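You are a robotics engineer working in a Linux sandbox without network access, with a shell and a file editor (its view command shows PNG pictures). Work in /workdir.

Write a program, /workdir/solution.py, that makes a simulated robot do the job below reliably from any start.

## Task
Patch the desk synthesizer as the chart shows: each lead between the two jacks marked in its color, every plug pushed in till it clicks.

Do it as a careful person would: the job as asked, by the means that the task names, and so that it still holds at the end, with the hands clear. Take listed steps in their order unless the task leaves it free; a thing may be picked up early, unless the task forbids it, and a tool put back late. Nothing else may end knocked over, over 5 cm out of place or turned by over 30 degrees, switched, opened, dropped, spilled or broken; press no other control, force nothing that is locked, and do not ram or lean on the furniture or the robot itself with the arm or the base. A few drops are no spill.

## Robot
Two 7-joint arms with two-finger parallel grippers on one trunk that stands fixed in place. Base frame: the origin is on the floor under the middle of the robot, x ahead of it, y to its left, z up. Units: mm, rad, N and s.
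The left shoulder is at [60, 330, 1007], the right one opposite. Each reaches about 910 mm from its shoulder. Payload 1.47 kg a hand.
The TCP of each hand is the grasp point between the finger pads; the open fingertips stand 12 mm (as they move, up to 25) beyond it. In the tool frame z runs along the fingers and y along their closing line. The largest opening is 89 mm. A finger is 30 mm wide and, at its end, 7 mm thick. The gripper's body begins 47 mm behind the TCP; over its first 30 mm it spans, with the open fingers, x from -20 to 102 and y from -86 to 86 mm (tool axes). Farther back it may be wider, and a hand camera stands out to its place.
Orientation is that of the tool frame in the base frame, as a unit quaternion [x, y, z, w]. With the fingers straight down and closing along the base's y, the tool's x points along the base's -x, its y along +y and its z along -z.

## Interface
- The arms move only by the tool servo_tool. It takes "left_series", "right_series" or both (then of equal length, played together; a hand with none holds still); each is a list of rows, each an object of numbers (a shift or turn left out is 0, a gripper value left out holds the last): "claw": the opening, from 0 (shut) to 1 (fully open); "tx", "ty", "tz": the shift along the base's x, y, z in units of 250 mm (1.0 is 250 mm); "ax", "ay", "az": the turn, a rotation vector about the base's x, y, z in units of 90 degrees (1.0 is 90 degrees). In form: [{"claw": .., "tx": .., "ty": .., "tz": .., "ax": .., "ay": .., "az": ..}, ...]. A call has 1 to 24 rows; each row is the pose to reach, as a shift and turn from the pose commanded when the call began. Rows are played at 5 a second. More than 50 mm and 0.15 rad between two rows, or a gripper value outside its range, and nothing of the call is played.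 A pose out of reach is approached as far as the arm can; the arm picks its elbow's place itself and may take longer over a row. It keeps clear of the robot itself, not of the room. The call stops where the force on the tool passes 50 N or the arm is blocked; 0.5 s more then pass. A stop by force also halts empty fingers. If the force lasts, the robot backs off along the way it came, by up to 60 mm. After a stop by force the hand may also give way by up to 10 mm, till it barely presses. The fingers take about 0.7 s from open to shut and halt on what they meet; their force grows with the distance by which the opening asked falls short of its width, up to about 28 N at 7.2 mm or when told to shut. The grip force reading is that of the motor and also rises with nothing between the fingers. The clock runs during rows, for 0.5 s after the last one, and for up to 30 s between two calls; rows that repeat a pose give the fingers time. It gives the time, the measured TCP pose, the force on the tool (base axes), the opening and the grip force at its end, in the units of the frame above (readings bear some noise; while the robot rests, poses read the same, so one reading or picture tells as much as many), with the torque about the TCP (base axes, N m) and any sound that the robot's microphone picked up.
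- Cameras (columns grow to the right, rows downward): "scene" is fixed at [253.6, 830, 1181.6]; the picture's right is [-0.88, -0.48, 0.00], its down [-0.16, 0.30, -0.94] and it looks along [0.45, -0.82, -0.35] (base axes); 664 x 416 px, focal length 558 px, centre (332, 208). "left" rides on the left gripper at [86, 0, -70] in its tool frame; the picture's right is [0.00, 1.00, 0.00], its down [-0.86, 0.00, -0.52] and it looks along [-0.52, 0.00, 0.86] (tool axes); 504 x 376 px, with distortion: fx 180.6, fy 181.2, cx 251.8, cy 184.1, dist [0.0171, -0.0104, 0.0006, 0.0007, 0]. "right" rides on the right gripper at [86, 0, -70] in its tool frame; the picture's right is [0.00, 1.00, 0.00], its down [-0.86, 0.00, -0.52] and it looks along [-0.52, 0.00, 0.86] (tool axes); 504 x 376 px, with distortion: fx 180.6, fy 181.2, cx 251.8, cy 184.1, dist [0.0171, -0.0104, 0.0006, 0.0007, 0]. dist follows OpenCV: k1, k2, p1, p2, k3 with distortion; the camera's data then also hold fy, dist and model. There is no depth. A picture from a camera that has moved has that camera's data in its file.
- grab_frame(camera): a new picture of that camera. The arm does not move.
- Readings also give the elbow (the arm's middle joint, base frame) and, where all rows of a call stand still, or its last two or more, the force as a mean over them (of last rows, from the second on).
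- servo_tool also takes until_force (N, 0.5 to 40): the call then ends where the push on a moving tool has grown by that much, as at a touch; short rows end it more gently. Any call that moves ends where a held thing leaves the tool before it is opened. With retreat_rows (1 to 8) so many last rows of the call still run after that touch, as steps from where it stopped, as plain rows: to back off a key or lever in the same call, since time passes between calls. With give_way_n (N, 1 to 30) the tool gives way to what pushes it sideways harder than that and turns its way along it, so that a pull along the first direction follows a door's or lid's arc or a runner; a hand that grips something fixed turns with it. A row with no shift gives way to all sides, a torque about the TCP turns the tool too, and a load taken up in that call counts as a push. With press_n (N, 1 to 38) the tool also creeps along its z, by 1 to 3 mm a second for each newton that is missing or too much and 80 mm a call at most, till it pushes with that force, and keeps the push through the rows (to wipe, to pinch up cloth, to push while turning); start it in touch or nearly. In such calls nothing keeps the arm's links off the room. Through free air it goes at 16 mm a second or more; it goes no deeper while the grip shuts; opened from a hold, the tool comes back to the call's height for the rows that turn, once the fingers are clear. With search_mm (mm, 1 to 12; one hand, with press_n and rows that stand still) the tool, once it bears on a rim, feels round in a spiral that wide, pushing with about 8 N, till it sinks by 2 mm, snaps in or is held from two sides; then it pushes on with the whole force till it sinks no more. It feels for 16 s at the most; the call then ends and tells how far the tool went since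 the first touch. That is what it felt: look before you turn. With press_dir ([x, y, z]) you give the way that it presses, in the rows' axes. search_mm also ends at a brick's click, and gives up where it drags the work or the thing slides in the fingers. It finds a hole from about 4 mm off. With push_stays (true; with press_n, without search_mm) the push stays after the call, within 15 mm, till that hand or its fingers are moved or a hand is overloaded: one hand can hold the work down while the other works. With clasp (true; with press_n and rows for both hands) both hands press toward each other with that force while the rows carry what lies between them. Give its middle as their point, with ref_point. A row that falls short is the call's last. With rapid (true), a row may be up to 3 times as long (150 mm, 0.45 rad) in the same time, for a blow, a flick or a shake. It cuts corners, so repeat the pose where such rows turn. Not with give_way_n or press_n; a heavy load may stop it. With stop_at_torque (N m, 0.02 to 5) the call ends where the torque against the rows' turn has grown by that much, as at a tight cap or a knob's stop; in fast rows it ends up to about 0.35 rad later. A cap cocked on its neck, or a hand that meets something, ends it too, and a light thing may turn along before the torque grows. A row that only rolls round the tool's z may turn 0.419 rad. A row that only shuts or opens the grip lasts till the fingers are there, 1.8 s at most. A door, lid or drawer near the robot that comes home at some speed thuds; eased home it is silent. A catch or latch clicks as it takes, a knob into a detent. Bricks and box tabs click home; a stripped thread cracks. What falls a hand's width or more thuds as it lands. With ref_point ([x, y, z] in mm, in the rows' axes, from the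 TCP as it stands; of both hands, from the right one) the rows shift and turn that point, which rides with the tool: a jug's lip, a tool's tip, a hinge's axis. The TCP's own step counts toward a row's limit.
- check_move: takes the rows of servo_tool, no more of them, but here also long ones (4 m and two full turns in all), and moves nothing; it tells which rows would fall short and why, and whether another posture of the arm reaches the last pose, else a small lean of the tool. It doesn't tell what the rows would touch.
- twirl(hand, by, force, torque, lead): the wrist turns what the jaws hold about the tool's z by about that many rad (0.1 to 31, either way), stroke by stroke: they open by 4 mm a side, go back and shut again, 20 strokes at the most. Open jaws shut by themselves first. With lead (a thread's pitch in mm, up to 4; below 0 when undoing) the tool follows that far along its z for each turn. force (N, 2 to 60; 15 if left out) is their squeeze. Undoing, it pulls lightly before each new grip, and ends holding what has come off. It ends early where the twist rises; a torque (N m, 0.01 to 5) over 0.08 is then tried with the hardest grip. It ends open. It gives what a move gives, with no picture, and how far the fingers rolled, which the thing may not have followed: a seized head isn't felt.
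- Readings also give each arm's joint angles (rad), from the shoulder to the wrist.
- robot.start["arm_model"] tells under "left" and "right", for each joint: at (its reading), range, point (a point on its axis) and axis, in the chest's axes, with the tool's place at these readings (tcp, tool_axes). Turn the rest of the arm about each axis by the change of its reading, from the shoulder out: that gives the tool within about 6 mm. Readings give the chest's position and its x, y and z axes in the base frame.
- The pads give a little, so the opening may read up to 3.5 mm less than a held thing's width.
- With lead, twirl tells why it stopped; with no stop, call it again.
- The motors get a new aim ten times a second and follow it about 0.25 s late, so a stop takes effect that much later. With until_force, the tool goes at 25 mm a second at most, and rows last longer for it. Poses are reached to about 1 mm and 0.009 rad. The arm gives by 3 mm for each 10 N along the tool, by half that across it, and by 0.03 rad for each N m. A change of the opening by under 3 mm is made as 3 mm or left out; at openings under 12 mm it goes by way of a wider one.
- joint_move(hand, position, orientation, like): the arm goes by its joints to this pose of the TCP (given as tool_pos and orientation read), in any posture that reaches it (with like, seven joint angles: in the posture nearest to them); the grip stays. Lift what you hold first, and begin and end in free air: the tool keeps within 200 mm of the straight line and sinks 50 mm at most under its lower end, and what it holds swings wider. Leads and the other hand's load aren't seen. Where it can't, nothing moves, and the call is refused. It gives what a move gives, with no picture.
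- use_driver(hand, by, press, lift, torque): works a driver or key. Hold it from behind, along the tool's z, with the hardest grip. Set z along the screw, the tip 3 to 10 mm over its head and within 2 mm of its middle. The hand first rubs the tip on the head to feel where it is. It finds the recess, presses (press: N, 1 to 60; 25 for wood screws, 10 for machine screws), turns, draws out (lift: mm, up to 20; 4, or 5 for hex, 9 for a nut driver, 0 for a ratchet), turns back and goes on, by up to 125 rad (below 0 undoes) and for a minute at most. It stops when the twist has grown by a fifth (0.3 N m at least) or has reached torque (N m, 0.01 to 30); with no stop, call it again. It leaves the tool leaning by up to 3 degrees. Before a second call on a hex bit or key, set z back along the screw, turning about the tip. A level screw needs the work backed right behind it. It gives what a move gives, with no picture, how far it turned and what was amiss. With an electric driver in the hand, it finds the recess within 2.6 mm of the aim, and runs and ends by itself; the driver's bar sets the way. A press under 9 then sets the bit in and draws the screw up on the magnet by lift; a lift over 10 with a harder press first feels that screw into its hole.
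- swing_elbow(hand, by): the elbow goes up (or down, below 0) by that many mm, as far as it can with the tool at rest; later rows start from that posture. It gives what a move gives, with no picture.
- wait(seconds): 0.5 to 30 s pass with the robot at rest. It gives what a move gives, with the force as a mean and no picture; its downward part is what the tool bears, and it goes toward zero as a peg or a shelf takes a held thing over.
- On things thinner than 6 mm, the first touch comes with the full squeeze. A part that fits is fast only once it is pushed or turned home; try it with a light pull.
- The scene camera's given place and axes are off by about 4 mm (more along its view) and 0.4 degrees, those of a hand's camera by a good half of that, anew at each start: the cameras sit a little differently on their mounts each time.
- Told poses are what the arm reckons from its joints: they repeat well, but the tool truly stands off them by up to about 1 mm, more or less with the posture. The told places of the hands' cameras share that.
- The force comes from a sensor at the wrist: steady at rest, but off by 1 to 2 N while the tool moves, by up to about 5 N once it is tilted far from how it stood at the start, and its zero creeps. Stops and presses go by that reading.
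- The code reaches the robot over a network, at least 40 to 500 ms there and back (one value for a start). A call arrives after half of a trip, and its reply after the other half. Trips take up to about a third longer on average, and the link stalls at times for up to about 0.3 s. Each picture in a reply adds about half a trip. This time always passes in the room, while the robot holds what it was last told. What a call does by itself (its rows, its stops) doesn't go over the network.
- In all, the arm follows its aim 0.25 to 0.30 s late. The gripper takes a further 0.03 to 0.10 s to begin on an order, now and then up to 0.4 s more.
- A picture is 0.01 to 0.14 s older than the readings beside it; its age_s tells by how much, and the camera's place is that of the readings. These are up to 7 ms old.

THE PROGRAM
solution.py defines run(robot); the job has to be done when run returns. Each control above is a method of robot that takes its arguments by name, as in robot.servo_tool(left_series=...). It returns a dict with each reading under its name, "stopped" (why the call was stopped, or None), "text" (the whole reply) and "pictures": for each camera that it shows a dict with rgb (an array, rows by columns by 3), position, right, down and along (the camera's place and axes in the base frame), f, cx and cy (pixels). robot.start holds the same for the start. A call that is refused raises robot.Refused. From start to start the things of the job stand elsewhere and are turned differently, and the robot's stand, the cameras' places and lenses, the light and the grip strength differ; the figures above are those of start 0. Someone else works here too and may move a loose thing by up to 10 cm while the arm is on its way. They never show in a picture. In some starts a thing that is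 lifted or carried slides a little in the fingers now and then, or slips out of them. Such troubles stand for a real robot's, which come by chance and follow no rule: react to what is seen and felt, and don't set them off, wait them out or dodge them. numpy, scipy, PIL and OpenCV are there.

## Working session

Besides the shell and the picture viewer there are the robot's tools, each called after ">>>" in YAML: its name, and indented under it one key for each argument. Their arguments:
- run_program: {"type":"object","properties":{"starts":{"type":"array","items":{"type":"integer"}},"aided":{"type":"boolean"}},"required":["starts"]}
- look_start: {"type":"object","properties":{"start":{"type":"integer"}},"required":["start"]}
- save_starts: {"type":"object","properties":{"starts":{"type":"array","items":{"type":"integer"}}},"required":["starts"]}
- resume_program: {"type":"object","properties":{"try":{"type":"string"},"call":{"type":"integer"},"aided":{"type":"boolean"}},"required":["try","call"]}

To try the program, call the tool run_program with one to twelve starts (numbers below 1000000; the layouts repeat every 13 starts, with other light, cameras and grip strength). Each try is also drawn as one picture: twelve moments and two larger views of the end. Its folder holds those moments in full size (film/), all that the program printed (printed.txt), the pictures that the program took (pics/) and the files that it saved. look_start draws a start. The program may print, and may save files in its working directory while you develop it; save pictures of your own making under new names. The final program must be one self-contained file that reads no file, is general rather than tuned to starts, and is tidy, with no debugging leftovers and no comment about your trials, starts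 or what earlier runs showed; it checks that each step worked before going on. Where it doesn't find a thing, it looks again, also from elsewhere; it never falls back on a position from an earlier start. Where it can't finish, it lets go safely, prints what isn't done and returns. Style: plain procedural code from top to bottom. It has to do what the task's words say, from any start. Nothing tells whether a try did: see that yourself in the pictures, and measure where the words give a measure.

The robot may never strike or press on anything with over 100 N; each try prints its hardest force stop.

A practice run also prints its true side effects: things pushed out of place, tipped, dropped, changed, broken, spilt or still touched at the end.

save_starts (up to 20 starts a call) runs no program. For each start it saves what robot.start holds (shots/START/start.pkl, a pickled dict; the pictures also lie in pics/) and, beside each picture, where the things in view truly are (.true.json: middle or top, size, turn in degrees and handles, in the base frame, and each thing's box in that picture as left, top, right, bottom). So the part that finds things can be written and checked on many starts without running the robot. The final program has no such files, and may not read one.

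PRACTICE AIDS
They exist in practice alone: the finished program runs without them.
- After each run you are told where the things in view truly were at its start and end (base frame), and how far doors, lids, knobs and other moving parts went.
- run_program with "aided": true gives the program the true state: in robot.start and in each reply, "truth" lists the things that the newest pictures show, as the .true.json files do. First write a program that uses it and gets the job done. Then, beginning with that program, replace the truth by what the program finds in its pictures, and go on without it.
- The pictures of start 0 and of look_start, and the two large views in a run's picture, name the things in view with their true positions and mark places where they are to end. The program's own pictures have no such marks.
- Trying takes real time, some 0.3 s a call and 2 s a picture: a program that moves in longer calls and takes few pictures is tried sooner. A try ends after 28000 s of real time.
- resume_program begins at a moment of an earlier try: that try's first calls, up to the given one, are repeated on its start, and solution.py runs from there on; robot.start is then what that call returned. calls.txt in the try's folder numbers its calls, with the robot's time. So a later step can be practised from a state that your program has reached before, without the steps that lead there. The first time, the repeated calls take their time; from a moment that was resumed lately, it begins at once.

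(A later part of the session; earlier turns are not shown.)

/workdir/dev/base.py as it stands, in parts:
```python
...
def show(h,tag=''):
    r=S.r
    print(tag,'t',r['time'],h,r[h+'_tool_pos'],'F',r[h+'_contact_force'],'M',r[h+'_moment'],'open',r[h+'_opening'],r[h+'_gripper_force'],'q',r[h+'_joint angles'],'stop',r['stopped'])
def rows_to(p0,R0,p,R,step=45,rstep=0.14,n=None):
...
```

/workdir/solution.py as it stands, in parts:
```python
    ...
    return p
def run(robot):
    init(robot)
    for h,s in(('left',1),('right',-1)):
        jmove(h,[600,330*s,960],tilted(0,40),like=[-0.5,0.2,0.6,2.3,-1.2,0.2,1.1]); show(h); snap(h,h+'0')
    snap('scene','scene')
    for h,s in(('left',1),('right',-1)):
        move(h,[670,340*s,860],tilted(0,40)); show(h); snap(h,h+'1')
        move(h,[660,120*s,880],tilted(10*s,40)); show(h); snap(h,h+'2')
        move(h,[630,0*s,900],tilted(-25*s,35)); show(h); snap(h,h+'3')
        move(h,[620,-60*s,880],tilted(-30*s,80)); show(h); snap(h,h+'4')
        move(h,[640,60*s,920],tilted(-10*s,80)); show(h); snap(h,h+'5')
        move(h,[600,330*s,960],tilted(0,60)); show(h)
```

>>> run_program:
  starts: [0,1,2,3,4,5,6]

```text
start 0: the program ran to its end; ended at 32 s after 27 calls; force stops 0; side effects: none; picture: runs/006_start0/film.png
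truly, at the start (base frame, mm): red patch lead middle [697.0, 275.0, 743.0]; red plug middle [804.0, 279.0, 746.0], turned -99.0 degrees; red plug middle [798.0, 239.0, 746.0], turned -99.0 degrees; blue patch lead middle [739.0, -392.0, 743.0]; blue plug middle [829.0, -352.0, 746.0], turned -70.0 degrees; green patch lead middle [617.0, 174.0, 743.0]; green plug middle [713.0, 221.0, 746.0], turned -75.0 degrees; green plug middle [723.0, 182.0, 746.0], turned -75.0 degrees; yellow patch lead middle [617.0, -297.0, 743.0]; yellow plug middle [722.0, -319.0, 746.0], turned -91.0 degrees; orange patch lead middle [613.0, 339.0, 743.0]; orange plug middle [705.0, 393.0, 746.0], turned -70.0 degrees; orange plug middle [719.0, 356.0, 746.0], turned -70.0 degrees; purple patch lead middle [570.0, -378.0, 743.0]; purple plug middle [677.0, -369.0, 746.0], turned -96.0 degrees; purple plug middle [673.0, -409.0, 746.0], turned -96.0 degrees
truly, at the end (base frame, mm): red patch lead middle [697.0, 275.0, 743.0]; red plug middle [804.0, 279.0, 746.0], turned -99.0 degrees; red plug middle [798.0, 239.0, 746.0], turned -99.0 degrees; blue patch lead middle [739.0, -392.0, 743.0]; blue plug middle [816.0, -314.0, 746.0], turned -70.0 degrees; blue plug middle [829.0, -352.0, 746.0], turned -70.0 degrees; green patch lead middle [617.0, 174.0, 743.0]; green plug middle [713.0, 221.0, 746.0], turned -75.0 degrees; green plug middle [723.0, 182.0, 746.0], turned -75.0 degrees; yellow patch lead middle [617.0, -297.0, 743.0]; yellow plug middle [723.0, -279.0, 746.0], turned -91.0 degrees; yellow plug middle [722.0, -319.0, 746.0], turned -91.0 degrees; orange patch lead middle [613.0, 339.0, 743.0]; orange plug middle [705.0, 393.0, 746.0], turned -70.0 degrees; orange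 plug middle [719.0, 356.0, 746.0], turned -70.0 degrees; purple patch lead middle [570.0, -378.0, 743.0]
truly, parts that move: oscillator knob turns from 0 (shut) to 270 (open) degrees: 0 at the start, 0 to 0 on the way, 0 at the end; amplifier knob turns from 0 (shut) to 270 (open) degrees: 0 at the start, 0 to 0 on the way, 0 at the end
 t 3.8 left [600.1, 330.6, 960.2] F [0.0, 0.3, 0.2] M [-0.03, 0.04, -0.02] open 88.9 0.0 q [0.442, -0.061, -0.464, 2.457, -0.152, 0.044, 0.12] stop None
 t 7.3 right [599.7, -329.8, 959.4] F [0.7, 0.0, 0.4] M [0.01, 0.11, 0.0] open 88.9 0.1 q [0.333, -0.059, -0.353, 2.461, -0.138, 0.04, 0.112] stop None
 t 9.0 left [670.0, 339.7, 859.7] F [-0.1, 0.2, -0.1] M [-0.02, 0.01, -0.01] open 88.9 0.0 q [-0.091, 0.386, 0.162, 2.222, 0.475, -0.183, -0.461] stop None
 t 11.6 left [660.4, 121.7, 880.0] F [0.0, -0.2, -0.1] M [0.03, 0.01, 0.02] open 88.9 0.3 q [1.388, 0.759, -1.021, 2.019, 0.686, 0.182, 0.208] stop None
 t 13.4 left [629.6, -2.0, 900.9] F [-0.5, -0.8, 0.5] M [0.07, 0.02, 0.06] open 88.9 0.0 q [1.105, 0.49, -0.569, 1.937, 0.663, 0.215, -0.382] stop None
 t 15.4 left [620.3, -58.1, 879.6] F [-0.4, -0.7, -0.1] M [-0.03, 0.07, 0.08] open 88.9 0.1 q [0.305, 0.939, 0.464, 1.976, 0.147, -1.152, -0.41] stop None
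 t 17.6 left [640.2, 58.0, 919.2] F [0.3, -0.4, -0.2] M [-0.01, 0.07, 0.06] open 88.9 0.0 q [0.236, 0.789, 0.471, 2.103, 0.459, -1.257, -0.436] stop None
 t 20.6 left [601.0, 329.4, 961.3] F [0.1, -0.2, -0.3] M [0.0, 0.03, 0.03] open 88.9 0.0 q [-0.351, 0.075, 0.37, 2.63, 0.052, -0.609, -0.056] stop None
 t 22.0 right [670.0, -340.1, 860.1] F [0.4, -0.1, 0.1] M [-0.01, 0.05, 0.01] open 88.9 0.0 q [-0.099, 0.386, 0.175, 2.218, 0.513, -0.178, -0.503] stop None
 t 24.2 right [660.0, -119.4, 880.6] F [0.4, 0.0, -0.1] M [0.01, 0.05, 0.0] open 88.9 0.0 q [1.401, 0.771, -1.035, 2.014, 0.709, 0.195, 0.199] stop None
 t 25.9 right [630.2, -1.0, 899.6] F [0.9, -0.2, 0.4] M [0.0, 0.14, 0.04] open 88.9 0.0 q [1.11, 0.494, -0.579, 1.941, 0.635, 0.213, -0.344] stop None
 t 27.9 right [620.0, 60.0, 879.5] F [-0.2, 1.3, -0.9] M [0.01, -0.09, -0.2] open 88.9 0.1 q [0.295, 0.946, 0.476, 1.974, 0.133, -1.154, -0.424] stop None
 t 29.3 right [639.8, -59.7, 920.1] F [-0.5, 1.4, -0.3] M [-0.03, -0.05, -0.22] open 88.9 0.1 q [0.237, 0.782, 0.464, 2.11, 0.456, -1.255, -0.426] stop None
 t 32.2 right [600.3, -328.7, 960.5] F [0.1, 0.8, -0.2] M [-0.06, -0.02, -0.11] open 88.9 0.1 q [-0.33, 0.077, 0.358, 2.632, 0.073, -0.614, -0.075] stop None

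start 1: the program ran to its end; ended at 31 s after 27 calls; force stops 0; side effects: none; picture: runs/006_start1/film.png
truly, at the start (base frame, mm): red patch lead middle [587.0, 303.0, 745.0]; red plug middle [670.0, 361.0, 746.0], turned 132.0 degrees; red plug middle [687.0, 333.0, 747.0], turned 103.0 degrees; blue patch lead middle [626.0, -397.0, 743.0]; blue plug middle [719.0, -345.0, 746.0], turned -71.0 degrees; blue plug middle [732.0, -383.0, 746.0], turned -71.0 degrees; green patch lead middle [738.0, 272.0, 743.0]; green plug middle [829.0, 327.0, 746.0], turned -70.0 degrees; green plug middle [843.0, 290.0, 746.0], turned -70.0 degrees; yellow patch lead middle [694.0, -238.0, 743.0]; yellow plug middle [796.0, -208.0, 746.0], turned -85.0 degrees; yellow plug middle [800.0, -248.0, 746.0], turned -85.0 degrees; orange patch lead middle [630.0, 439.0, 743.0]; orange plug middle [714.0, 509.0, 746.0], turned -59.0 degrees; orange plug middle [729.0, 471.0, 746.0], turned -59.0 degrees; purple patch lead middle [607.0, -308.0, 743.0]
truly, at the end (base frame, mm): red patch lead middle [587.0, 303.0, 745.0]; red plug middle [670.0, 361.0, 746.0], turned 132.0 degrees; red plug middle [687.0, 333.0, 747.0], turned 103.0 degrees; blue patch lead middle [626.0, -397.0, 743.0]; blue plug middle [719.0, -345.0, 746.0], turned -71.0 degrees; blue plug middle [732.0, -383.0, 746.0], turned -71.0 degrees; green patch lead middle [738.0, 272.0, 743.0]; green plug middle [829.0, 327.0, 746.0], turned -70.0 degrees; green plug middle [843.0, 290.0, 746.0], turned -70.0 degrees; yellow patch lead middle [694.0, -238.0, 743.0]; yellow plug middle [796.0, -208.0, 746.0], turned -85.0 degrees; yellow plug middle [800.0, -248.0, 746.0], turned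 -85.0 degrees; orange patch lead middle [630.0, 439.0, 743.0]; orange plug middle [714.0, 509.0, 746.0], turned -59.0 degrees; orange plug middle [729.0, 471.0, 746.0], turned -59.0 degrees; purple patch lead middle [607.0, -308.0, 743.0]
 t 3.5 left [599.9, 329.7, 959.9] F [-0.8, -0.8, -0.6] M [0.1, -0.13, 0.12] open 88.8 0.1 q [0.457, -0.061, -0.478, 2.461, -0.155, 0.038, 0.119] stop None
 t 7.3 right [599.9, -330.5, 959.9] F [0.0, 0.1, -0.2] M [-0.06, 0.0, 0.02] open 88.8 0.0 q [0.239, -0.058, -0.255, 2.464, -0.101, 0.033, 0.08] stop None
 t 9.1 left [669.3, 341.0, 859.6] F [-0.8, 0.2, -0.7] M [0.03, -0.14, 0.03] open 88.8 0.2 q [-0.082, 0.391, 0.187, 2.194, 0.698, -0.176, -0.661] stop None
 t 10.8 left [660.7, 120.5, 881.7] F [-1.2, -0.3, -1.1] M [0.06, -0.24, 0.05] open 88.8 0.0 q [1.417, 0.794, -1.054, 2.007, 0.784, 0.204, 0.15] stop None
 t 12.6 left [630.4, -1.2, 899.0] F [-0.7, -0.2, -0.5] M [0.01, -0.11, 0.08] open 88.8 0.1 q [1.18, 0.525, -0.654, 1.922, 0.754, 0.243, -0.44] stop None
 t 14.8 left [619.4, -59.0, 880.9] F [-1.5, -1.5, 0.3] M [0.07, 0.01, 0.35] open 88.8 0.1 q [0.182, 1.002, 0.635, 1.972, 0.134, -1.168, -0.564] stop None
 t 16.3 left [640.3, 59.0, 919.0] F [-1.5, -1.7, -0.5] M [0.03, -0.09, 0.34] open 88.8 0.2 q [0.091, 0.857, 0.651, 2.093, 0.426, -1.302, -0.567] stop None
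 t 18.7 left [599.5, 330.3, 960.0] F [-1.0, -1.9, -0.5] M [0.15, -0.13, 0.28] open 88.8 0.0 q [-0.672, 0.094, 0.71, 2.634, 0.112, -0.614, -0.127] stop None
 t 20.0 right [670.0, -339.4, 859.5] F [-0.5, -0.1, -0.1] M [-0.04, -0.05, 0.03] open 88.8 0.1 q [-0.082, 0.382, 0.119, 2.239, 0.278, -0.182, -0.278] stop None
 t 22.5 right [659.9, -121.8, 880.1] F [0.1, 0.1, -0.1] M [-0.06, 0.01, 0.02] open 88.8 0.0 q [1.354, 0.712, -0.986, 2.035, 0.569, 0.159, 0.29] stop None
 t 25.0 right [629.9, 1.0, 898.9] F [0.1, 0.1, 0.1] M [-0.05, 0.01, 0.0] open 88.8 0.1 q [1.025, 0.469, -0.485, 1.955, 0.49, 0.182, -0.243] stop None
 t 26.9 right [620.2, 59.0, 881.2] F [-0.6, -0.2, 0.0] M [-0.02, -0.05, -0.07] open 88.8 0.0 q [0.405, 0.902, 0.332, 1.979, 0.145, -1.141, -0.298] stop None
 t 29.0 right [639.1, -58.2, 919.8] F [-0.3, 0.3, -0.5] M [-0.05, -0.05, -0.05] open 88.8 0.0 q [0.37, 0.745, 0.309, 2.119, 0.478, -1.216, -0.326] stop None
 t 31.3 right [600.0, -330.3, 959.8] F [-0.2, 0.3, -0.4] M [-0.07, -0.05, -0.01] open 88.8 0.0 q [-0.154, 0.077, 0.161, 2.634, 0.021, -0.618, -0.03] stop None

start 2: the program ran to its end; ended at 38 s after 27 calls; force stops 0; side effects: none; picture: runs/006_start2/film.png
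truly, at the start (base frame, mm): red patch lead middle [617.0, 180.0, 744.0]; red plug middle [705.0, 243.0, 746.0], turned -63.0 degrees; red plug middle [720.0, 201.0, 746.0], turned -67.0 degrees; blue patch lead middle [739.0, -426.0, 743.0]; blue plug middle [846.0, -426.0, 746.0], turned -101.0 degrees; blue plug middle [839.0, -466.0, 746.0], turned -101.0 degrees; green patch lead middle [659.0, 189.0, 744.0]; green plug middle [760.0, 149.0, 746.0], turned -121.0 degrees; green plug middle [736.0, 119.0, 746.0], turned -123.0 degrees; yellow patch lead middle [644.0, -345.0, 743.0]; yellow plug middle [754.0, -335.0, 746.0], turned -94.0 degrees; yellow plug middle [743.0, -375.0, 746.0], turned -95.0 degrees; orange patch lead middle [503.0, 379.0, 742.0]; orange plug middle [607.0, 355.0, 746.0], turned -114.0 degrees; orange plug middle [591.0, 318.0, 746.0], turned -114.0 degrees; purple patch lead middle [558.0, -411.0, 743.0]
truly, at the end (base frame, mm): red patch lead middle [617.0, 180.0, 744.0]; red plug middle [705.0, 243.0, 746.0], turned -63.0 degrees; red plug middle [720.0, 201.0, 746.0], turned -67.0 degrees; blue patch lead middle [739.0, -426.0, 743.0]; blue plug middle [846.0, -426.0, 746.0], turned -101.0 degrees; blue plug middle [839.0, -466.0, 746.0], turned -101.0 degrees; green patch lead middle [659.0, 189.0, 744.0]; green plug middle [760.0, 149.0, 746.0], turned -121.0 degrees; green plug middle [736.0, 119.0, 746.0], turned -123.0 degrees; yellow patch lead middle [644.0, -345.0, 743.0]; yellow plug middle [754.0, -335.0, 746.0], turned -94.0 degrees; yellow plug middle [743.0, -375.0, 746.0], turned -95.0 degrees; orange patch lead middle [503.0, 379.0, 742.0]; orange plug middle [607.0, 355.0, 746.0], turned -114.0 degrees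; orange plug middle [591.0, 318.0, 746.0], turned -114.0 degrees; purple patch lead middle [558.0, -411.0, 743.0]
 t 3.5 left [599.9, 330.1, 959.2] F [-0.5, -0.7, 1.0] M [0.09, 0.05, 0.06] open 88.8 0.1 q [0.319, -0.058, -0.339, 2.464, -0.12, 0.028, 0.093] stop None
 t 7.4 right [599.9, -329.6, 959.5] F [-0.6, 0.1, 0.2] M [-0.02, -0.05, 0.0] open 88.8 0.0 q [0.236, -0.058, -0.243, 2.463, -0.061, 0.038, 0.045] stop None
 t 9.6 left [670.8, 339.2, 860.1] F [-0.9, -0.9, 0.9] M [0.09, -0.02, 0.06] open 88.8 0.2 q [-0.068, 0.384, 0.126, 2.227, 0.389, -0.176, -0.379] stop None
 t 12.7 left [659.6, 121.6, 879.4] F [-1.0, -1.1, 0.9] M [0.1, -0.03, 0.08] open 88.8 0.0 q [1.379, 0.745, -1.012, 2.023, 0.672, 0.178, 0.222] stop None
 t 14.9 left [629.8, 0.2, 900.1] F [0.3, -0.1, 0.4] M [0.05, 0.07, -0.02] open 88.8 0.0 q [1.07, 0.478, -0.532, 1.95, 0.599, 0.192, -0.335] stop None
 t 18.1 left [620.3, -61.5, 881.1] F [-0.9, -0.6, 0.8] M [0.08, 0.08, 0.13] open 88.8 0.0 q [0.337, 0.93, 0.428, 1.97, 0.148, -1.147, -0.38] stop None
 t 20.0 left [639.4, 60.4, 920.1] F [-1.7, -1.0, 1.3] M [0.08, 0.14, 0.16] open 88.8 0.1 q [0.281, 0.764, 0.41, 2.117, 0.463, -1.239, -0.386] stop None
 t 22.6 left [599.3, 330.7, 958.9] F [-1.5, -1.4, 0.8] M [0.12, -0.01, 0.17] open 88.8 0.0 q [-0.267, 0.073, 0.284, 2.635, 0.056, -0.607, -0.056] stop None
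 t 24.0 right [671.0, -338.5, 860.3] F [0.0, 0.4, 0.0] M [-0.03, -0.01, -0.01] open 88.8 0.0 q [-0.059, 0.384, 0.115, 2.231, 0.368, -0.183, -0.356] stop None
 t 26.9 right [659.7, -122.6, 879.3] F [0.1, -0.1, -0.2] M [0.01, -0.01, 0.01] open 88.8 0.0 q [1.372, 0.737, -1.005, 2.028, 0.641, 0.171, 0.244] stop None
 t 29.3 right [630.1, 0.1, 900.3] F [-0.1, 0.1, -0.2] M [0.0, -0.02, -0.01] open 88.8 0.1 q [1.054, 0.475, -0.517, 1.951, 0.559, 0.188, -0.307] stop None
 t 32.5 right [619.4, 61.0, 880.7] F [-0.1, -0.5, 0.0] M [0.01, 0.0, 0.06] open 88.8 0.1 q [0.328, 0.934, 0.438, 1.972, 0.141, -1.152, -0.382] stop None
 t 34.3 right [639.9, -61.1, 919.1] F [0.0, -0.2, -0.5] M [0.02, -0.06, 0.03] open 88.8 0.0 q [0.271, 0.766, 0.417, 2.119, 0.456, -1.239, -0.393] stop None
 t 37.6 right [600.9, -328.4, 960.3] F [0.0, 0.0, -0.3] M [0.0, -0.04, 0.01] open 88.8 0.0 q [-0.314, 0.079, 0.344, 2.63, 0.075, -0.614, -0.073] stop None

start 3: the program ran to its end; ended at 41 s after 27 calls; force stops 0; side effects: none; picture: runs/006_start3/film.png
truly, at the start (base frame, mm): red patch lead middle [693.0, 405.0, 744.0]; red plug middle [797.0, 412.0, 746.0], turned -97.0 degrees; red plug middle [797.0, 378.0, 746.0], turned -96.0 degrees; blue patch lead middle [713.0, -221.0, 743.0]; blue plug middle [820.0, -219.0, 746.0], turned -100.0 degrees; blue plug middle [813.0, -259.0, 746.0], turned -100.0 degrees; green patch lead middle [628.0, 276.0, 743.0]; green plug middle [719.0, 331.0, 746.0], turned -70.0 degrees; green plug middle [733.0, 293.0, 746.0], turned -70.0 degrees; yellow patch lead middle [601.0, -219.0, 743.0]; yellow plug middle [699.0, -177.0, 746.0], turned -79.0 degrees; yellow plug middle [708.0, -217.0, 746.0], turned -76.0 degrees;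 orange patch lead middle [598.0, 436.0, 743.0]; orange plug middle [687.0, 506.0, 746.0], turned -63.0 degrees; orange plug middle [695.0, 461.0, 747.0], turned -55.0 degrees; purple patch lead middle [614.0, -314.0, 743.0]
truly, at the end (base frame, mm): red patch lead middle [693.0, 405.0, 744.0]; red plug middle [797.0, 412.0, 746.0], turned -97.0 degrees; red plug middle [797.0, 378.0, 746.0], turned -96.0 degrees; blue patch lead middle [713.0, -221.0, 743.0]; blue plug middle [820.0, -219.0, 746.0], turned -100.0 degrees; blue plug middle [813.0, -259.0, 746.0], turned -100.0 degrees; green patch lead middle [628.0, 276.0, 743.0]; green plug middle [719.0, 331.0, 746.0], turned -70.0 degrees; green plug middle [733.0, 293.0, 746.0], turned -70.0 degrees; yellow patch lead middle [601.0, -219.0, 743.0]; yellow plug middle [699.0, -177.0, 746.0], turned -79.0 degrees; yellow plug middle [708.0, -217.0, 746.0], turned -76.0 degrees; orange patch lead middle [598.0, 436.0, 743.0]; purple patch lead middle [614.0, -314.0, 743.0]; purple plug middle [710.0, -269.0, 746.0], turned -76.0 degrees; purple plug middle [720.0, -307.0, 746.0], turned -76.0 degrees
 t 3.4 left [600.4, 329.9, 959.8] F [0.9, 0.3, 0.1] M [-0.01, 0.12, -0.02] open 88.7 0.0 q [0.288, -0.056, -0.304, 2.461, -0.113, 0.038, 0.091] stop None
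 t 7.7 right [599.7, -329.8, 959.5] F [0.6, -0.8, -1.7] M [0.06, -0.14, 0.09] open 88.7 0.1 q [0.311, -0.058, -0.328, 2.463, -0.134, 0.035, 0.105] stop None
 t 10.1 left [670.7, 339.8, 860.9] F [0.9, -0.6, 0.8] M [0.06, 0.17, 0.05] open 88.7 0.1 q [-0.073, 0.382, 0.126, 2.229, 0.372, -0.178, -0.365] stop None
 t 13.2 left [659.5, 120.8, 879.3] F [0.7, -0.1, 0.4] M [0.01, 0.14, 0.01] open 88.7 0.0 q [1.393, 0.763, -1.021, 2.023, 0.714, 0.173, 0.188] stop None
 t 15.7 left [629.8, 0.0, 900.3] F [0.9, -0.3, 0.6] M [0.05, 0.16, -0.02] open 88.7 0.1 q [1.107, 0.49, -0.574, 1.939, 0.634, 0.216, -0.349] stop None
 t 19.1 left [619.4, -60.4, 879.6] F [1.3, -0.2, 1.4] M [0.11, 0.23, -0.08] open 88.7 0.1 q [0.328, 0.934, 0.436, 1.974, 0.147, -1.15, -0.387] stop None
 t 21.1 left [640.3, 60.4, 919.6] F [1.1, -0.2, 1.5] M [0.05, 0.24, 0.0] open 88.7 0.1 q [0.248, 0.775, 0.447, 2.114, 0.454, -1.244, -0.415] stop None
 t 24.6 left [601.2, 328.7, 960.5] F [1.0, 0.0, 0.6] M [0.01, 0.17, 0.0] open 88.7 0.2 q [-0.307, 0.084, 0.333, 2.63, 0.068, -0.623, -0.07] stop None
 t 26.3 right [670.3, -340.3, 859.5] F [0.9, -0.9, -1.5] M [0.07, -0.08, 0.09] open 88.7 0.0 q [-0.098, 0.386, 0.15, 2.231, 0.374, -0.182, -0.372] stop None
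 t 29.5 right [659.7, -121.0, 879.7] F [0.7, -0.7, -1.7] M [0.02, -0.12, 0.08] open 88.7 0.1 q [1.386, 0.752, -1.019, 2.021, 0.675, 0.185, 0.222] stop None
 t 31.8 right [629.9, 1.0, 900.6] F [0.7, -0.5, -1.1] M [0.11, -0.02, 0.09] open 88.7 0.1 q [1.084, 0.482, -0.545, 1.948, 0.604, 0.195, -0.328] stop None
 t 35.1 right [620.1, 59.9, 880.1] F [0.4, -2.1, -2.1] M [0.19, -0.3, 0.29] open 88.7 0.0 q [0.326, 0.93, 0.435, 1.976, 0.138, -1.147, -0.389] stop None
 t 37.2 right [639.7, -60.0, 920.8] F [0.5, -2.1, -2.8] M [0.08, -0.46, 0.32] open 88.7 0.0 q [0.276, 0.764, 0.419, 2.114, 0.469, -1.237, -0.398] stop None
 t 40.7 right [601.7, -328.4, 958.9] F [1.0, -1.4, -2.5] M [0.06, -0.3, 0.18] open 88.7 0.0 q [-0.279, 0.082, 0.304, 2.627, 0.059, -0.609, -0.052] stop None

start 4: the program ran to its end; ended at 33 s after 27 calls; force stops 0; side effects: none; picture: runs/006_start4/film.png
truly, at the start (base frame, mm): red patch lead middle [736.0, 255.0, 743.0]; red plug middle [839.0, 268.0, 746.0], turned -97.0 degrees; red plug middle [840.0, 227.0, 746.0], turned -93.0 degrees; blue patch lead middle [730.0, -423.0, 743.0]; blue plug middle [824.0, -370.0, 746.0], turned -96.0 degrees; blue plug middle [820.0, -410.0, 746.0], turned -96.0 degrees; green patch lead middle [651.0, 256.0, 744.0]; green plug middle [758.0, 241.0, 746.0], turned -104.0 degrees; green plug middle [747.0, 221.0, 746.0], turned -98.0 degrees; yellow patch lead middle [625.0, -318.0, 743.0]; yellow plug middle [732.0, -317.0, 746.0], turned -79.0 degrees; orange patch lead middle [746.0, 333.0, 743.0]; orange plug middle [838.0, 387.0, 746.0], turned -71.0 degrees; orange plug middle [852.0, 349.0, 746.0], turned -71.0 degrees; purple patch lead middle [628.0, -383.0, 743.0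]; purple plug middle [733.0, -363.0, 746.0], turned -90.0 degrees
truly, at the end (base frame, mm): red patch lead middle [736.0, 255.0, 743.0]; red plug middle [839.0, 268.0, 746.0], turned -97.0 degrees; red plug middle [840.0, 227.0, 746.0], turned -93.0 degrees; blue patch lead middle [730.0, -423.0, 743.0]; blue plug middle [824.0, -370.0, 746.0], turned -96.0 degrees; blue plug middle [820.0, -410.0, 746.0], turned -96.0 degrees; green patch lead middle [651.0, 256.0, 744.0]; green plug middle [758.0, 241.0, 746.0], turned -104.0 degrees; green plug middle [747.0, 221.0, 746.0], turned -98.0 degrees; yellow patch lead middle [625.0, -318.0, 743.0]; yellow plug middle [724.0, -277.0, 746.0], turned -79.0 degrees; yellow plug middle [732.0, -317.0, 746.0], turned -79.0 degrees; orange patch lead middle [746.0, 333.0, 743.0]; orange plug middle [838.0, 387.0, 746.0], turned -71.0 degrees; orange plug middle [852.0, 349.0, 746.0], turned -71.0 degrees; purple patch lead middle [628.0, -383.0, 743.0]
truly, parts that move: oscillator knob turns from 0 (shut) to 270 (open) degrees: 0 at the start, 0 to 0 on the way, 0 at the end; wobble knob turns from 0 (shut) to 270 (open) degrees: 0 at the start, 0 to 0 on the way, 0 at the end; amplifier knob turns from 0 (shut) to 270 (open) degrees: 0 at the start, 0 to 0 on the way, 0 at the end; filter knob turns from 0 (shut) to 270 (open) degrees: 0 at the start, 0 to 0 on the way, 0 at the end
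 t 4.0 left [600.1, 330.5, 960.1] F [0.1, 0.1, 0.1] M [-0.01, 0.01, -0.01] open 88.8 0.0 q [0.262, -0.058, -0.276, 2.464, -0.098, 0.033, 0.079] stop None
 t 7.5 right [600.3, -329.8, 959.5] F [0.2, 0.0, 0.0] M [0.01, 0.01, 0.01] open 88.8 0.1 q [0.274, -0.056, -0.286, 2.461, -0.093, 0.037, 0.073] stop None
 t 9.1 left [670.6, 339.4, 859.7] F [0.1, -0.2, 0.2] M [0.02, 0.02, 0.02] open 88.8 0.0 q [-0.07, 0.382, 0.112, 2.232, 0.312, -0.173, -0.309] stop None
 t 11.0 left [659.4, 118.7, 880.4] F [0.0, 0.1, 0.1] M [-0.01, 0.02, -0.02] open 88.8 0.1 q [1.372, 0.73, -1.002, 2.03, 0.595, 0.166, 0.283] stop None
 t 12.9 left [629.8, 1.2, 900.4] F [0.4, 0.2, -0.3] M [-0.04, 0.02, -0.03] open 88.8 0.0 q [1.021, 0.463, -0.485, 1.958, 0.522, 0.183, -0.276] stop None
 t 15.2 left [620.5, -59.7, 879.5] F [0.5, 0.3, 0.2] M [0.0, 0.01, -0.08] open 88.8 0.1 q [0.382, 0.918, 0.365, 1.972, 0.15, -1.147, -0.328] stop None
 t 16.6 left [639.7, 60.5, 919.0] F [0.3, 0.3, -0.2] M [0.0, -0.02, -0.05] open 88.8 0.0 q [0.309, 0.759, 0.374, 2.119, 0.461, -1.232, -0.363] stop None
 t 19.6 left [600.9, 327.2, 961.6] F [0.1, 0.5, -0.2] M [-0.03, -0.01, -0.06] open 88.8 0.0 q [-0.215, 0.072, 0.243, 2.63, 0.065, -0.607, -0.059] stop None
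 t 20.9 right [670.1, -339.9, 861.0] F [0.2, 0.0, 0.8] M [0.01, 0.07, 0.01] open 88.8 0.0 q [-0.08, 0.38, 0.133, 2.231, 0.37, -0.176, -0.365] stop None
 t 23.5 right [660.0, -120.3, 878.6] F [0.1, -0.3, 0.3] M [0.05, 0.04, 0.03] open 88.8 0.1 q [1.393, 0.768, -1.023, 2.018, 0.71, 0.182, 0.199] stop None
 t 25.4 right [629.9, 0.5, 900.7] F [-0.1, -0.1, 0.0] M [0.03, -0.02, 0.0] open 88.8 0.0 q [1.108, 0.49, -0.574, 1.944, 0.621, 0.206, -0.344] stop None
 t 28.2 right [619.8, 60.0, 879.3] F [-0.3, 0.3, 0.1] M [-0.01, 0.0, -0.07] open 88.8 0.0 q [0.305, 0.942, 0.461, 1.974, 0.133, -1.155, -0.401] stop None
 t 30.4 right [640.4, -59.4, 920.2] F [0.1, -0.1, 0.4] M [0.0, 0.05, 0.0] open 88.8 0.1 q [0.255, 0.771, 0.445, 2.11, 0.468, -1.241, -0.421] stop None
 t 33.4 right [600.4, -329.8, 960.3] F [0.1, 0.4, 0.0] M [-0.02, 0.0, -0.06] open 88.8 0.3 q [-0.351, 0.082, 0.363, 2.632, 0.031, -0.62, -0.045] stop None

start 5: the program ran to its end; ended at 34 s after 27 calls; force stops 0; side effects: none; picture: runs/006_start5/film.png
truly, at the start (base frame, mm): red patch lead middle [584.0, 282.0, 746.0]; red plug middle [682.0, 273.0, 746.0], turned 93.0 degrees; red plug middle [671.0, 224.0, 746.0], turned 53.0 degrees; blue patch lead middle [719.0, -439.0, 743.0]; blue plug middle [819.0, -477.0, 746.0], turned -121.0 degrees; blue plug middle [798.0, -511.0, 746.0], turned -121.0 degrees; green patch lead middle [656.0, 216.0, 743.0]; green plug middle [760.0, 188.0, 746.0], turned -116.0 degrees; green plug middle [740.0, 153.0, 746.0], turned -114.0 degrees; yellow patch lead middle [564.0, -351.0, 743.0]; yellow plug middle [667.0, -322.0, 746.0], turned -85.0 degrees; yellow plug middle [670.0, -362.0, 746.0], turned -85.0 degrees; orange patch lead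 middle [590.0, 264.0, 746.0]; orange plug middle [663.0, 339.0, 746.0], turned -58.0 degrees; orange plug middle [695.0, 301.0, 746.0], turned -63.0 degrees; purple patch lead middle [666.0, -378.0, 744.0]
truly, at the end (base frame, mm): red plug middle [682.0, 273.0, 746.0], turned 93.0 degrees; blue patch lead middle [719.0, -439.0, 743.0]; blue plug middle [819.0, -477.0, 746.0], turned -121.0 degrees; blue plug middle [798.0, -511.0, 746.0], turned -121.0 degrees; green patch lead middle [656.0, 216.0, 743.0]; green plug middle [760.0, 188.0, 746.0], turned -116.0 degrees; green plug middle [740.0, 153.0, 746.0], turned -114.0 degrees; yellow patch lead middle [564.0, -351.0, 743.0]; yellow plug middle [667.0, -322.0, 746.0], turned -85.0 degrees; yellow plug middle [670.0, -362.0, 746.0], turned -85.0 degrees; orange patch lead middle [590.0, 264.0, 746.0]; orange plug middle [663.0, 339.0, 746.0], turned -58.0 degrees; orange plug middle [695.0, 301.0, 746.0], turned -63.0 degrees; purple patch lead middle [666.0, -378.0, 744.0]; purple plug middle [769.0, -344.0, 746.0], turned -105.0 degrees; purple plug middle [759.0, -382.0, 746.0], turned -105.0 degrees
 t 4.0 left [600.3, 329.7, 960.6] F [0.0, -0.1, -0.2] M [-0.01, 0.0, -0.02] open 88.8 0.1 q [0.248, -0.058, -0.258, 2.461, -0.066, 0.038, 0.052] stop None
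 t 7.6 right [599.8, -330.3, 960.1] F [-0.6, 1.1, -0.4] M [-0.13, -0.12, -0.09] open 88.8 0.0 q [0.297, -0.059, -0.312, 2.459, -0.105, 0.044, 0.079] stop None
 t 9.4 left [669.6, 340.7, 859.3] F [-0.2, 0.4, 0.3] M [-0.06, 0.03, -0.05] open 88.8 0.1 q [-0.075, 0.382, 0.124, 2.234, 0.356, -0.182, -0.353] stop None
 t 12.1 left [660.7, 120.9, 879.9] F [-0.2, -0.3, -0.2] M [0.03, -0.02, 0.0] open 88.8 0.1 q [1.374, 0.742, -1.007, 2.023, 0.63, 0.175, 0.255] stop None
 t 14.8 left [629.1, -1.3, 899.7] F [0.4, 0.2, 0.0] M [-0.03, 0.07, -0.04] open 88.8 0.0 q [1.077, 0.482, -0.538, 1.95, 0.588, 0.194, -0.314] stop None
 t 16.9 left [620.5, -59.5, 881.1] F [0.0, 0.6, -0.2] M [-0.04, 0.0, -0.1] open 88.8 0.2 q [0.347, 0.916, 0.405, 1.979, 0.143, -1.138, -0.365] stop None
 t 18.6 left [639.5, 59.8, 919.4] F [0.5, -0.4, 0.4] M [0.01, 0.09, 0.01] open 88.8 0.2 q [0.278, 0.773, 0.417, 2.112, 0.463, -1.248, -0.396] stop None
 t 21.6 left [601.4, 328.7, 960.5] F [-0.1, 0.2, -0.3] M [-0.03, -0.02, -0.05] open 88.8 0.2 q [-0.283, 0.08, 0.298, 2.63, 0.038, -0.618, -0.042] stop None
 t 23.1 right [670.3, -339.4, 859.5] F [-1.2, 1.1, -0.1] M [-0.12, -0.15, -0.1] open 88.8 0.0 q [-0.072, 0.386, 0.134, 2.229, 0.417, -0.188, -0.401] stop None
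 t 25.2 right [659.7, -119.8, 881.0] F [-0.8, 0.7, 0.0] M [-0.07, -0.11, -0.04] open 88.8 0.1 q [1.389, 0.752, -1.021, 2.021, 0.667, 0.183, 0.23] stop None
 t 27.2 right [630.3, -0.1, 899.9] F [-0.7, 0.7, -0.2] M [-0.07, -0.11, -0.08] open 88.8 0.1 q [1.101, 0.49, -0.569, 1.941, 0.642, 0.211, -0.358] stop None
 t 29.3 right [620.2, 59.7, 879.3] F [-2.5, 2.6, 1.0] M [-0.1, 0.0, -0.47] open 88.8 0.2 q [0.307, 0.939, 0.457, 1.974, 0.134, -1.148, -0.407] stop None
 t 30.8 right [639.3, -60.4, 919.7] F [-1.7, 1.6, 0.1] M [-0.03, -0.05, -0.29] open 88.8 0.1 q [0.232, 0.784, 0.469, 2.112, 0.452, -1.258, -0.429] stop None
 t 33.9 right [601.0, -328.6, 960.5] F [-0.9, 1.0, 0.1] M [-0.07, -0.08, -0.12] open 88.8 0.0 q [-0.335, 0.08, 0.37, 2.628, 0.086, -0.613, -0.073] stop None

start 6: the program ran to its end; ended at 32 s after 27 calls; force stops 0; side effects: none; picture: runs/006_start6/film.png
truly, at the start (base frame, mm): red patch lead middle [686.0, 297.0, 743.0]; red plug middle [783.0, 345.0, 746.0], turned -74.0 degrees; red plug middle [792.0, 305.0, 746.0], turned -74.0 degrees; blue patch lead middle [697.0, -376.0, 743.0]; blue plug middle [801.0, -404.0, 746.0], turned -119.0 degrees; blue plug middle [782.0, -439.0, 746.0], turned -119.0 degrees; green patch lead middle [646.0, 203.0, 751.0]; green plug middle [743.0, 243.0, 746.0], turned 114.0 degrees; green plug middle [746.0, 219.0, 746.0], turned 96.0 degrees; yellow patch lead middle [711.0, -255.0, 743.0]; yellow plug middle [818.0, -250.0, 746.0], turned -98.0 degrees; yellow plug middle [812.0, -290.0, 746.0], turned -98.0 degrees; orange patch lead middle [624.0, 441.0, 743.0]; orange plug middle [727.0, 410.0, 746.0], turned -118.0 degrees; orange plug middle [708.0, 375.0, 746.0],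 turned -118.0 degrees; purple patch lead middle [571.0, -285.0, 743.0]
truly, at the end (base frame, mm): red patch lead middle [686.0, 297.0, 743.0]; red plug middle [783.0, 345.0, 746.0], turned -74.0 degrees; red plug middle [792.0, 305.0, 746.0], turned -74.0 degrees; blue patch lead middle [697.0, -376.0, 743.0]; blue plug middle [801.0, -404.0, 746.0], turned -119.0 degrees; blue plug middle [782.0, -439.0, 746.0], turned -119.0 degrees; green plug middle [743.0, 243.0, 746.0], turned 114.0 degrees; green plug middle [746.0, 219.0, 746.0], turned 96.0 degrees; yellow patch lead middle [711.0, -255.0, 743.0]; yellow plug middle [818.0, -250.0, 746.0], turned -98.0 degrees; yellow plug middle [812.0, -290.0, 746.0], turned -98.0 degrees; orange patch lead middle [624.0, 441.0, 743.0]; orange plug middle [727.0, 410.0, 746.0], turned -118.0 degrees; orange plug middle [708.0, 375.0, 746.0], turned -118.0 degrees; purple patch lead middle [571.0, -285.0, 743.0]; purple plug middle [678.0, -288.0, 746.0], turned -103.0 degrees
 t 3.3 left [600.0, 330.0, 959.1] F [0.0, 0.0, -0.2] M [-0.01, 0.0, 0.01] open 88.8 0.1 q [0.279, -0.056, -0.298, 2.463, -0.134, 0.035, 0.105] stop None
 t 6.8 right [599.6, -329.3, 959.9] F [0.0, 0.0, 0.4] M [0.0, 0.04, -0.01] open 88.8 0.0 q [0.319, -0.059, -0.34, 2.461, -0.161, 0.042, 0.131] stop None
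 t 8.5 left [670.2, 340.0, 860.7] F [-0.2, 0.1, 0.1] M [-0.01, 0.01, 0.01] open 88.8 0.0 q [-0.091, 0.38, 0.129, 2.236, 0.304, -0.178, -0.305] stop None
 t 11.1 left [660.4, 121.3, 879.2] F [-0.2, 0.0, 0.0] M [0.0, -0.01, 0.01] open 88.8 0.0 q [1.365, 0.73, -0.997, 2.03, 0.599, 0.161, 0.276] stop None
 t 12.8 left [629.9, -0.7, 901.0] F [0.4, -0.2, 0.2] M [0.03, 0.08, 0.01] open 88.8 0.0 q [1.035, 0.468, -0.499, 1.95, 0.52, 0.194, -0.267] stop None
 t 15.6 left [619.7, -60.3, 879.6] F [-0.1, -0.2, 0.0] M [-0.01, 0.04, 0.07] open 88.8 0.1 q [0.375, 0.916, 0.37, 1.977, 0.141, -1.143, -0.326] stop None
 t 16.9 left [640.0, 60.5, 920.7] F [0.1, -0.2, 0.5] M [0.0, 0.09, 0.07] open 88.8 0.1 q [0.314, 0.759, 0.374, 2.114, 0.475, -1.236, -0.372] stop None
 t 19.2 left [599.8, 329.1, 959.2] F [0.1, -0.4, 0.1] M [0.02, 0.04, 0.07] open 88.8 0.1 q [-0.22, 0.075, 0.246, 2.634, 0.065, -0.611, -0.058] stop None
 t 20.5 right [670.3, -339.6, 860.4] F [0.1, 0.2, -0.1] M [-0.01, 0.01, -0.02] open 88.8 0.1 q [-0.11, 0.386, 0.176, 2.224, 0.449, -0.183, -0.443] stop None
 t 23.2 right [659.5, -121.5, 879.3] F [0.5, -0.2, 0.1] M [0.03, 0.08, 0.01] open 88.8 0.2 q [1.4, 0.771, -1.033, 2.018, 0.74, 0.188, 0.175] stop None
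 t 24.9 right [629.9, 0.0, 900.1] F [-0.2, 0.4, 0.0] M [-0.04, -0.03, -0.04] open 88.8 0.1 q [1.133, 0.499, -0.599, 1.941, 0.66, 0.211, -0.367] stop None
 t 27.7 right [619.5, 60.9, 879.9] F [-0.1, -0.7, 0.0] M [0.02, 0.01, 0.07] open 88.8 0.0 q [0.283, 0.951, 0.497, 1.972, 0.138, -1.152, -0.442] stop None
 t 29.2 right [640.9, -60.5, 919.9] F [0.2, -0.7, 0.3] M [0.0, 0.04, 0.09] open 88.8 0.0 q [0.22, 0.787, 0.483, 2.107, 0.454, -1.255, -0.438] stop None
 t 32.2 right [600.6, -328.1, 960.9] F [0.2, -0.5, 0.0] M [0.04, 0.03, 0.05] open 88.8 0.2 q [-0.4, 0.077, 0.429, 2.632, 0.07, -0.607, -0.073] stop None
```

```bash
cd /workdir; sed -i 's/^    print(tag,/    LOG(tag,/' dev/base.py; cat >> dev/base.py <<'EOF'
def LOG(*a):
    with open('log.txt','a') as f: print(*a,file=f)
EOF
python3 - <<'EOF'
s=open('/workdir/solution.py').read(); i=s.index('def run(robot)')
open('/workdir/solution.py','w').write(open('/workdir/dev/base.py').read()+s[i:])
EOF
```

```text
(no output)
```

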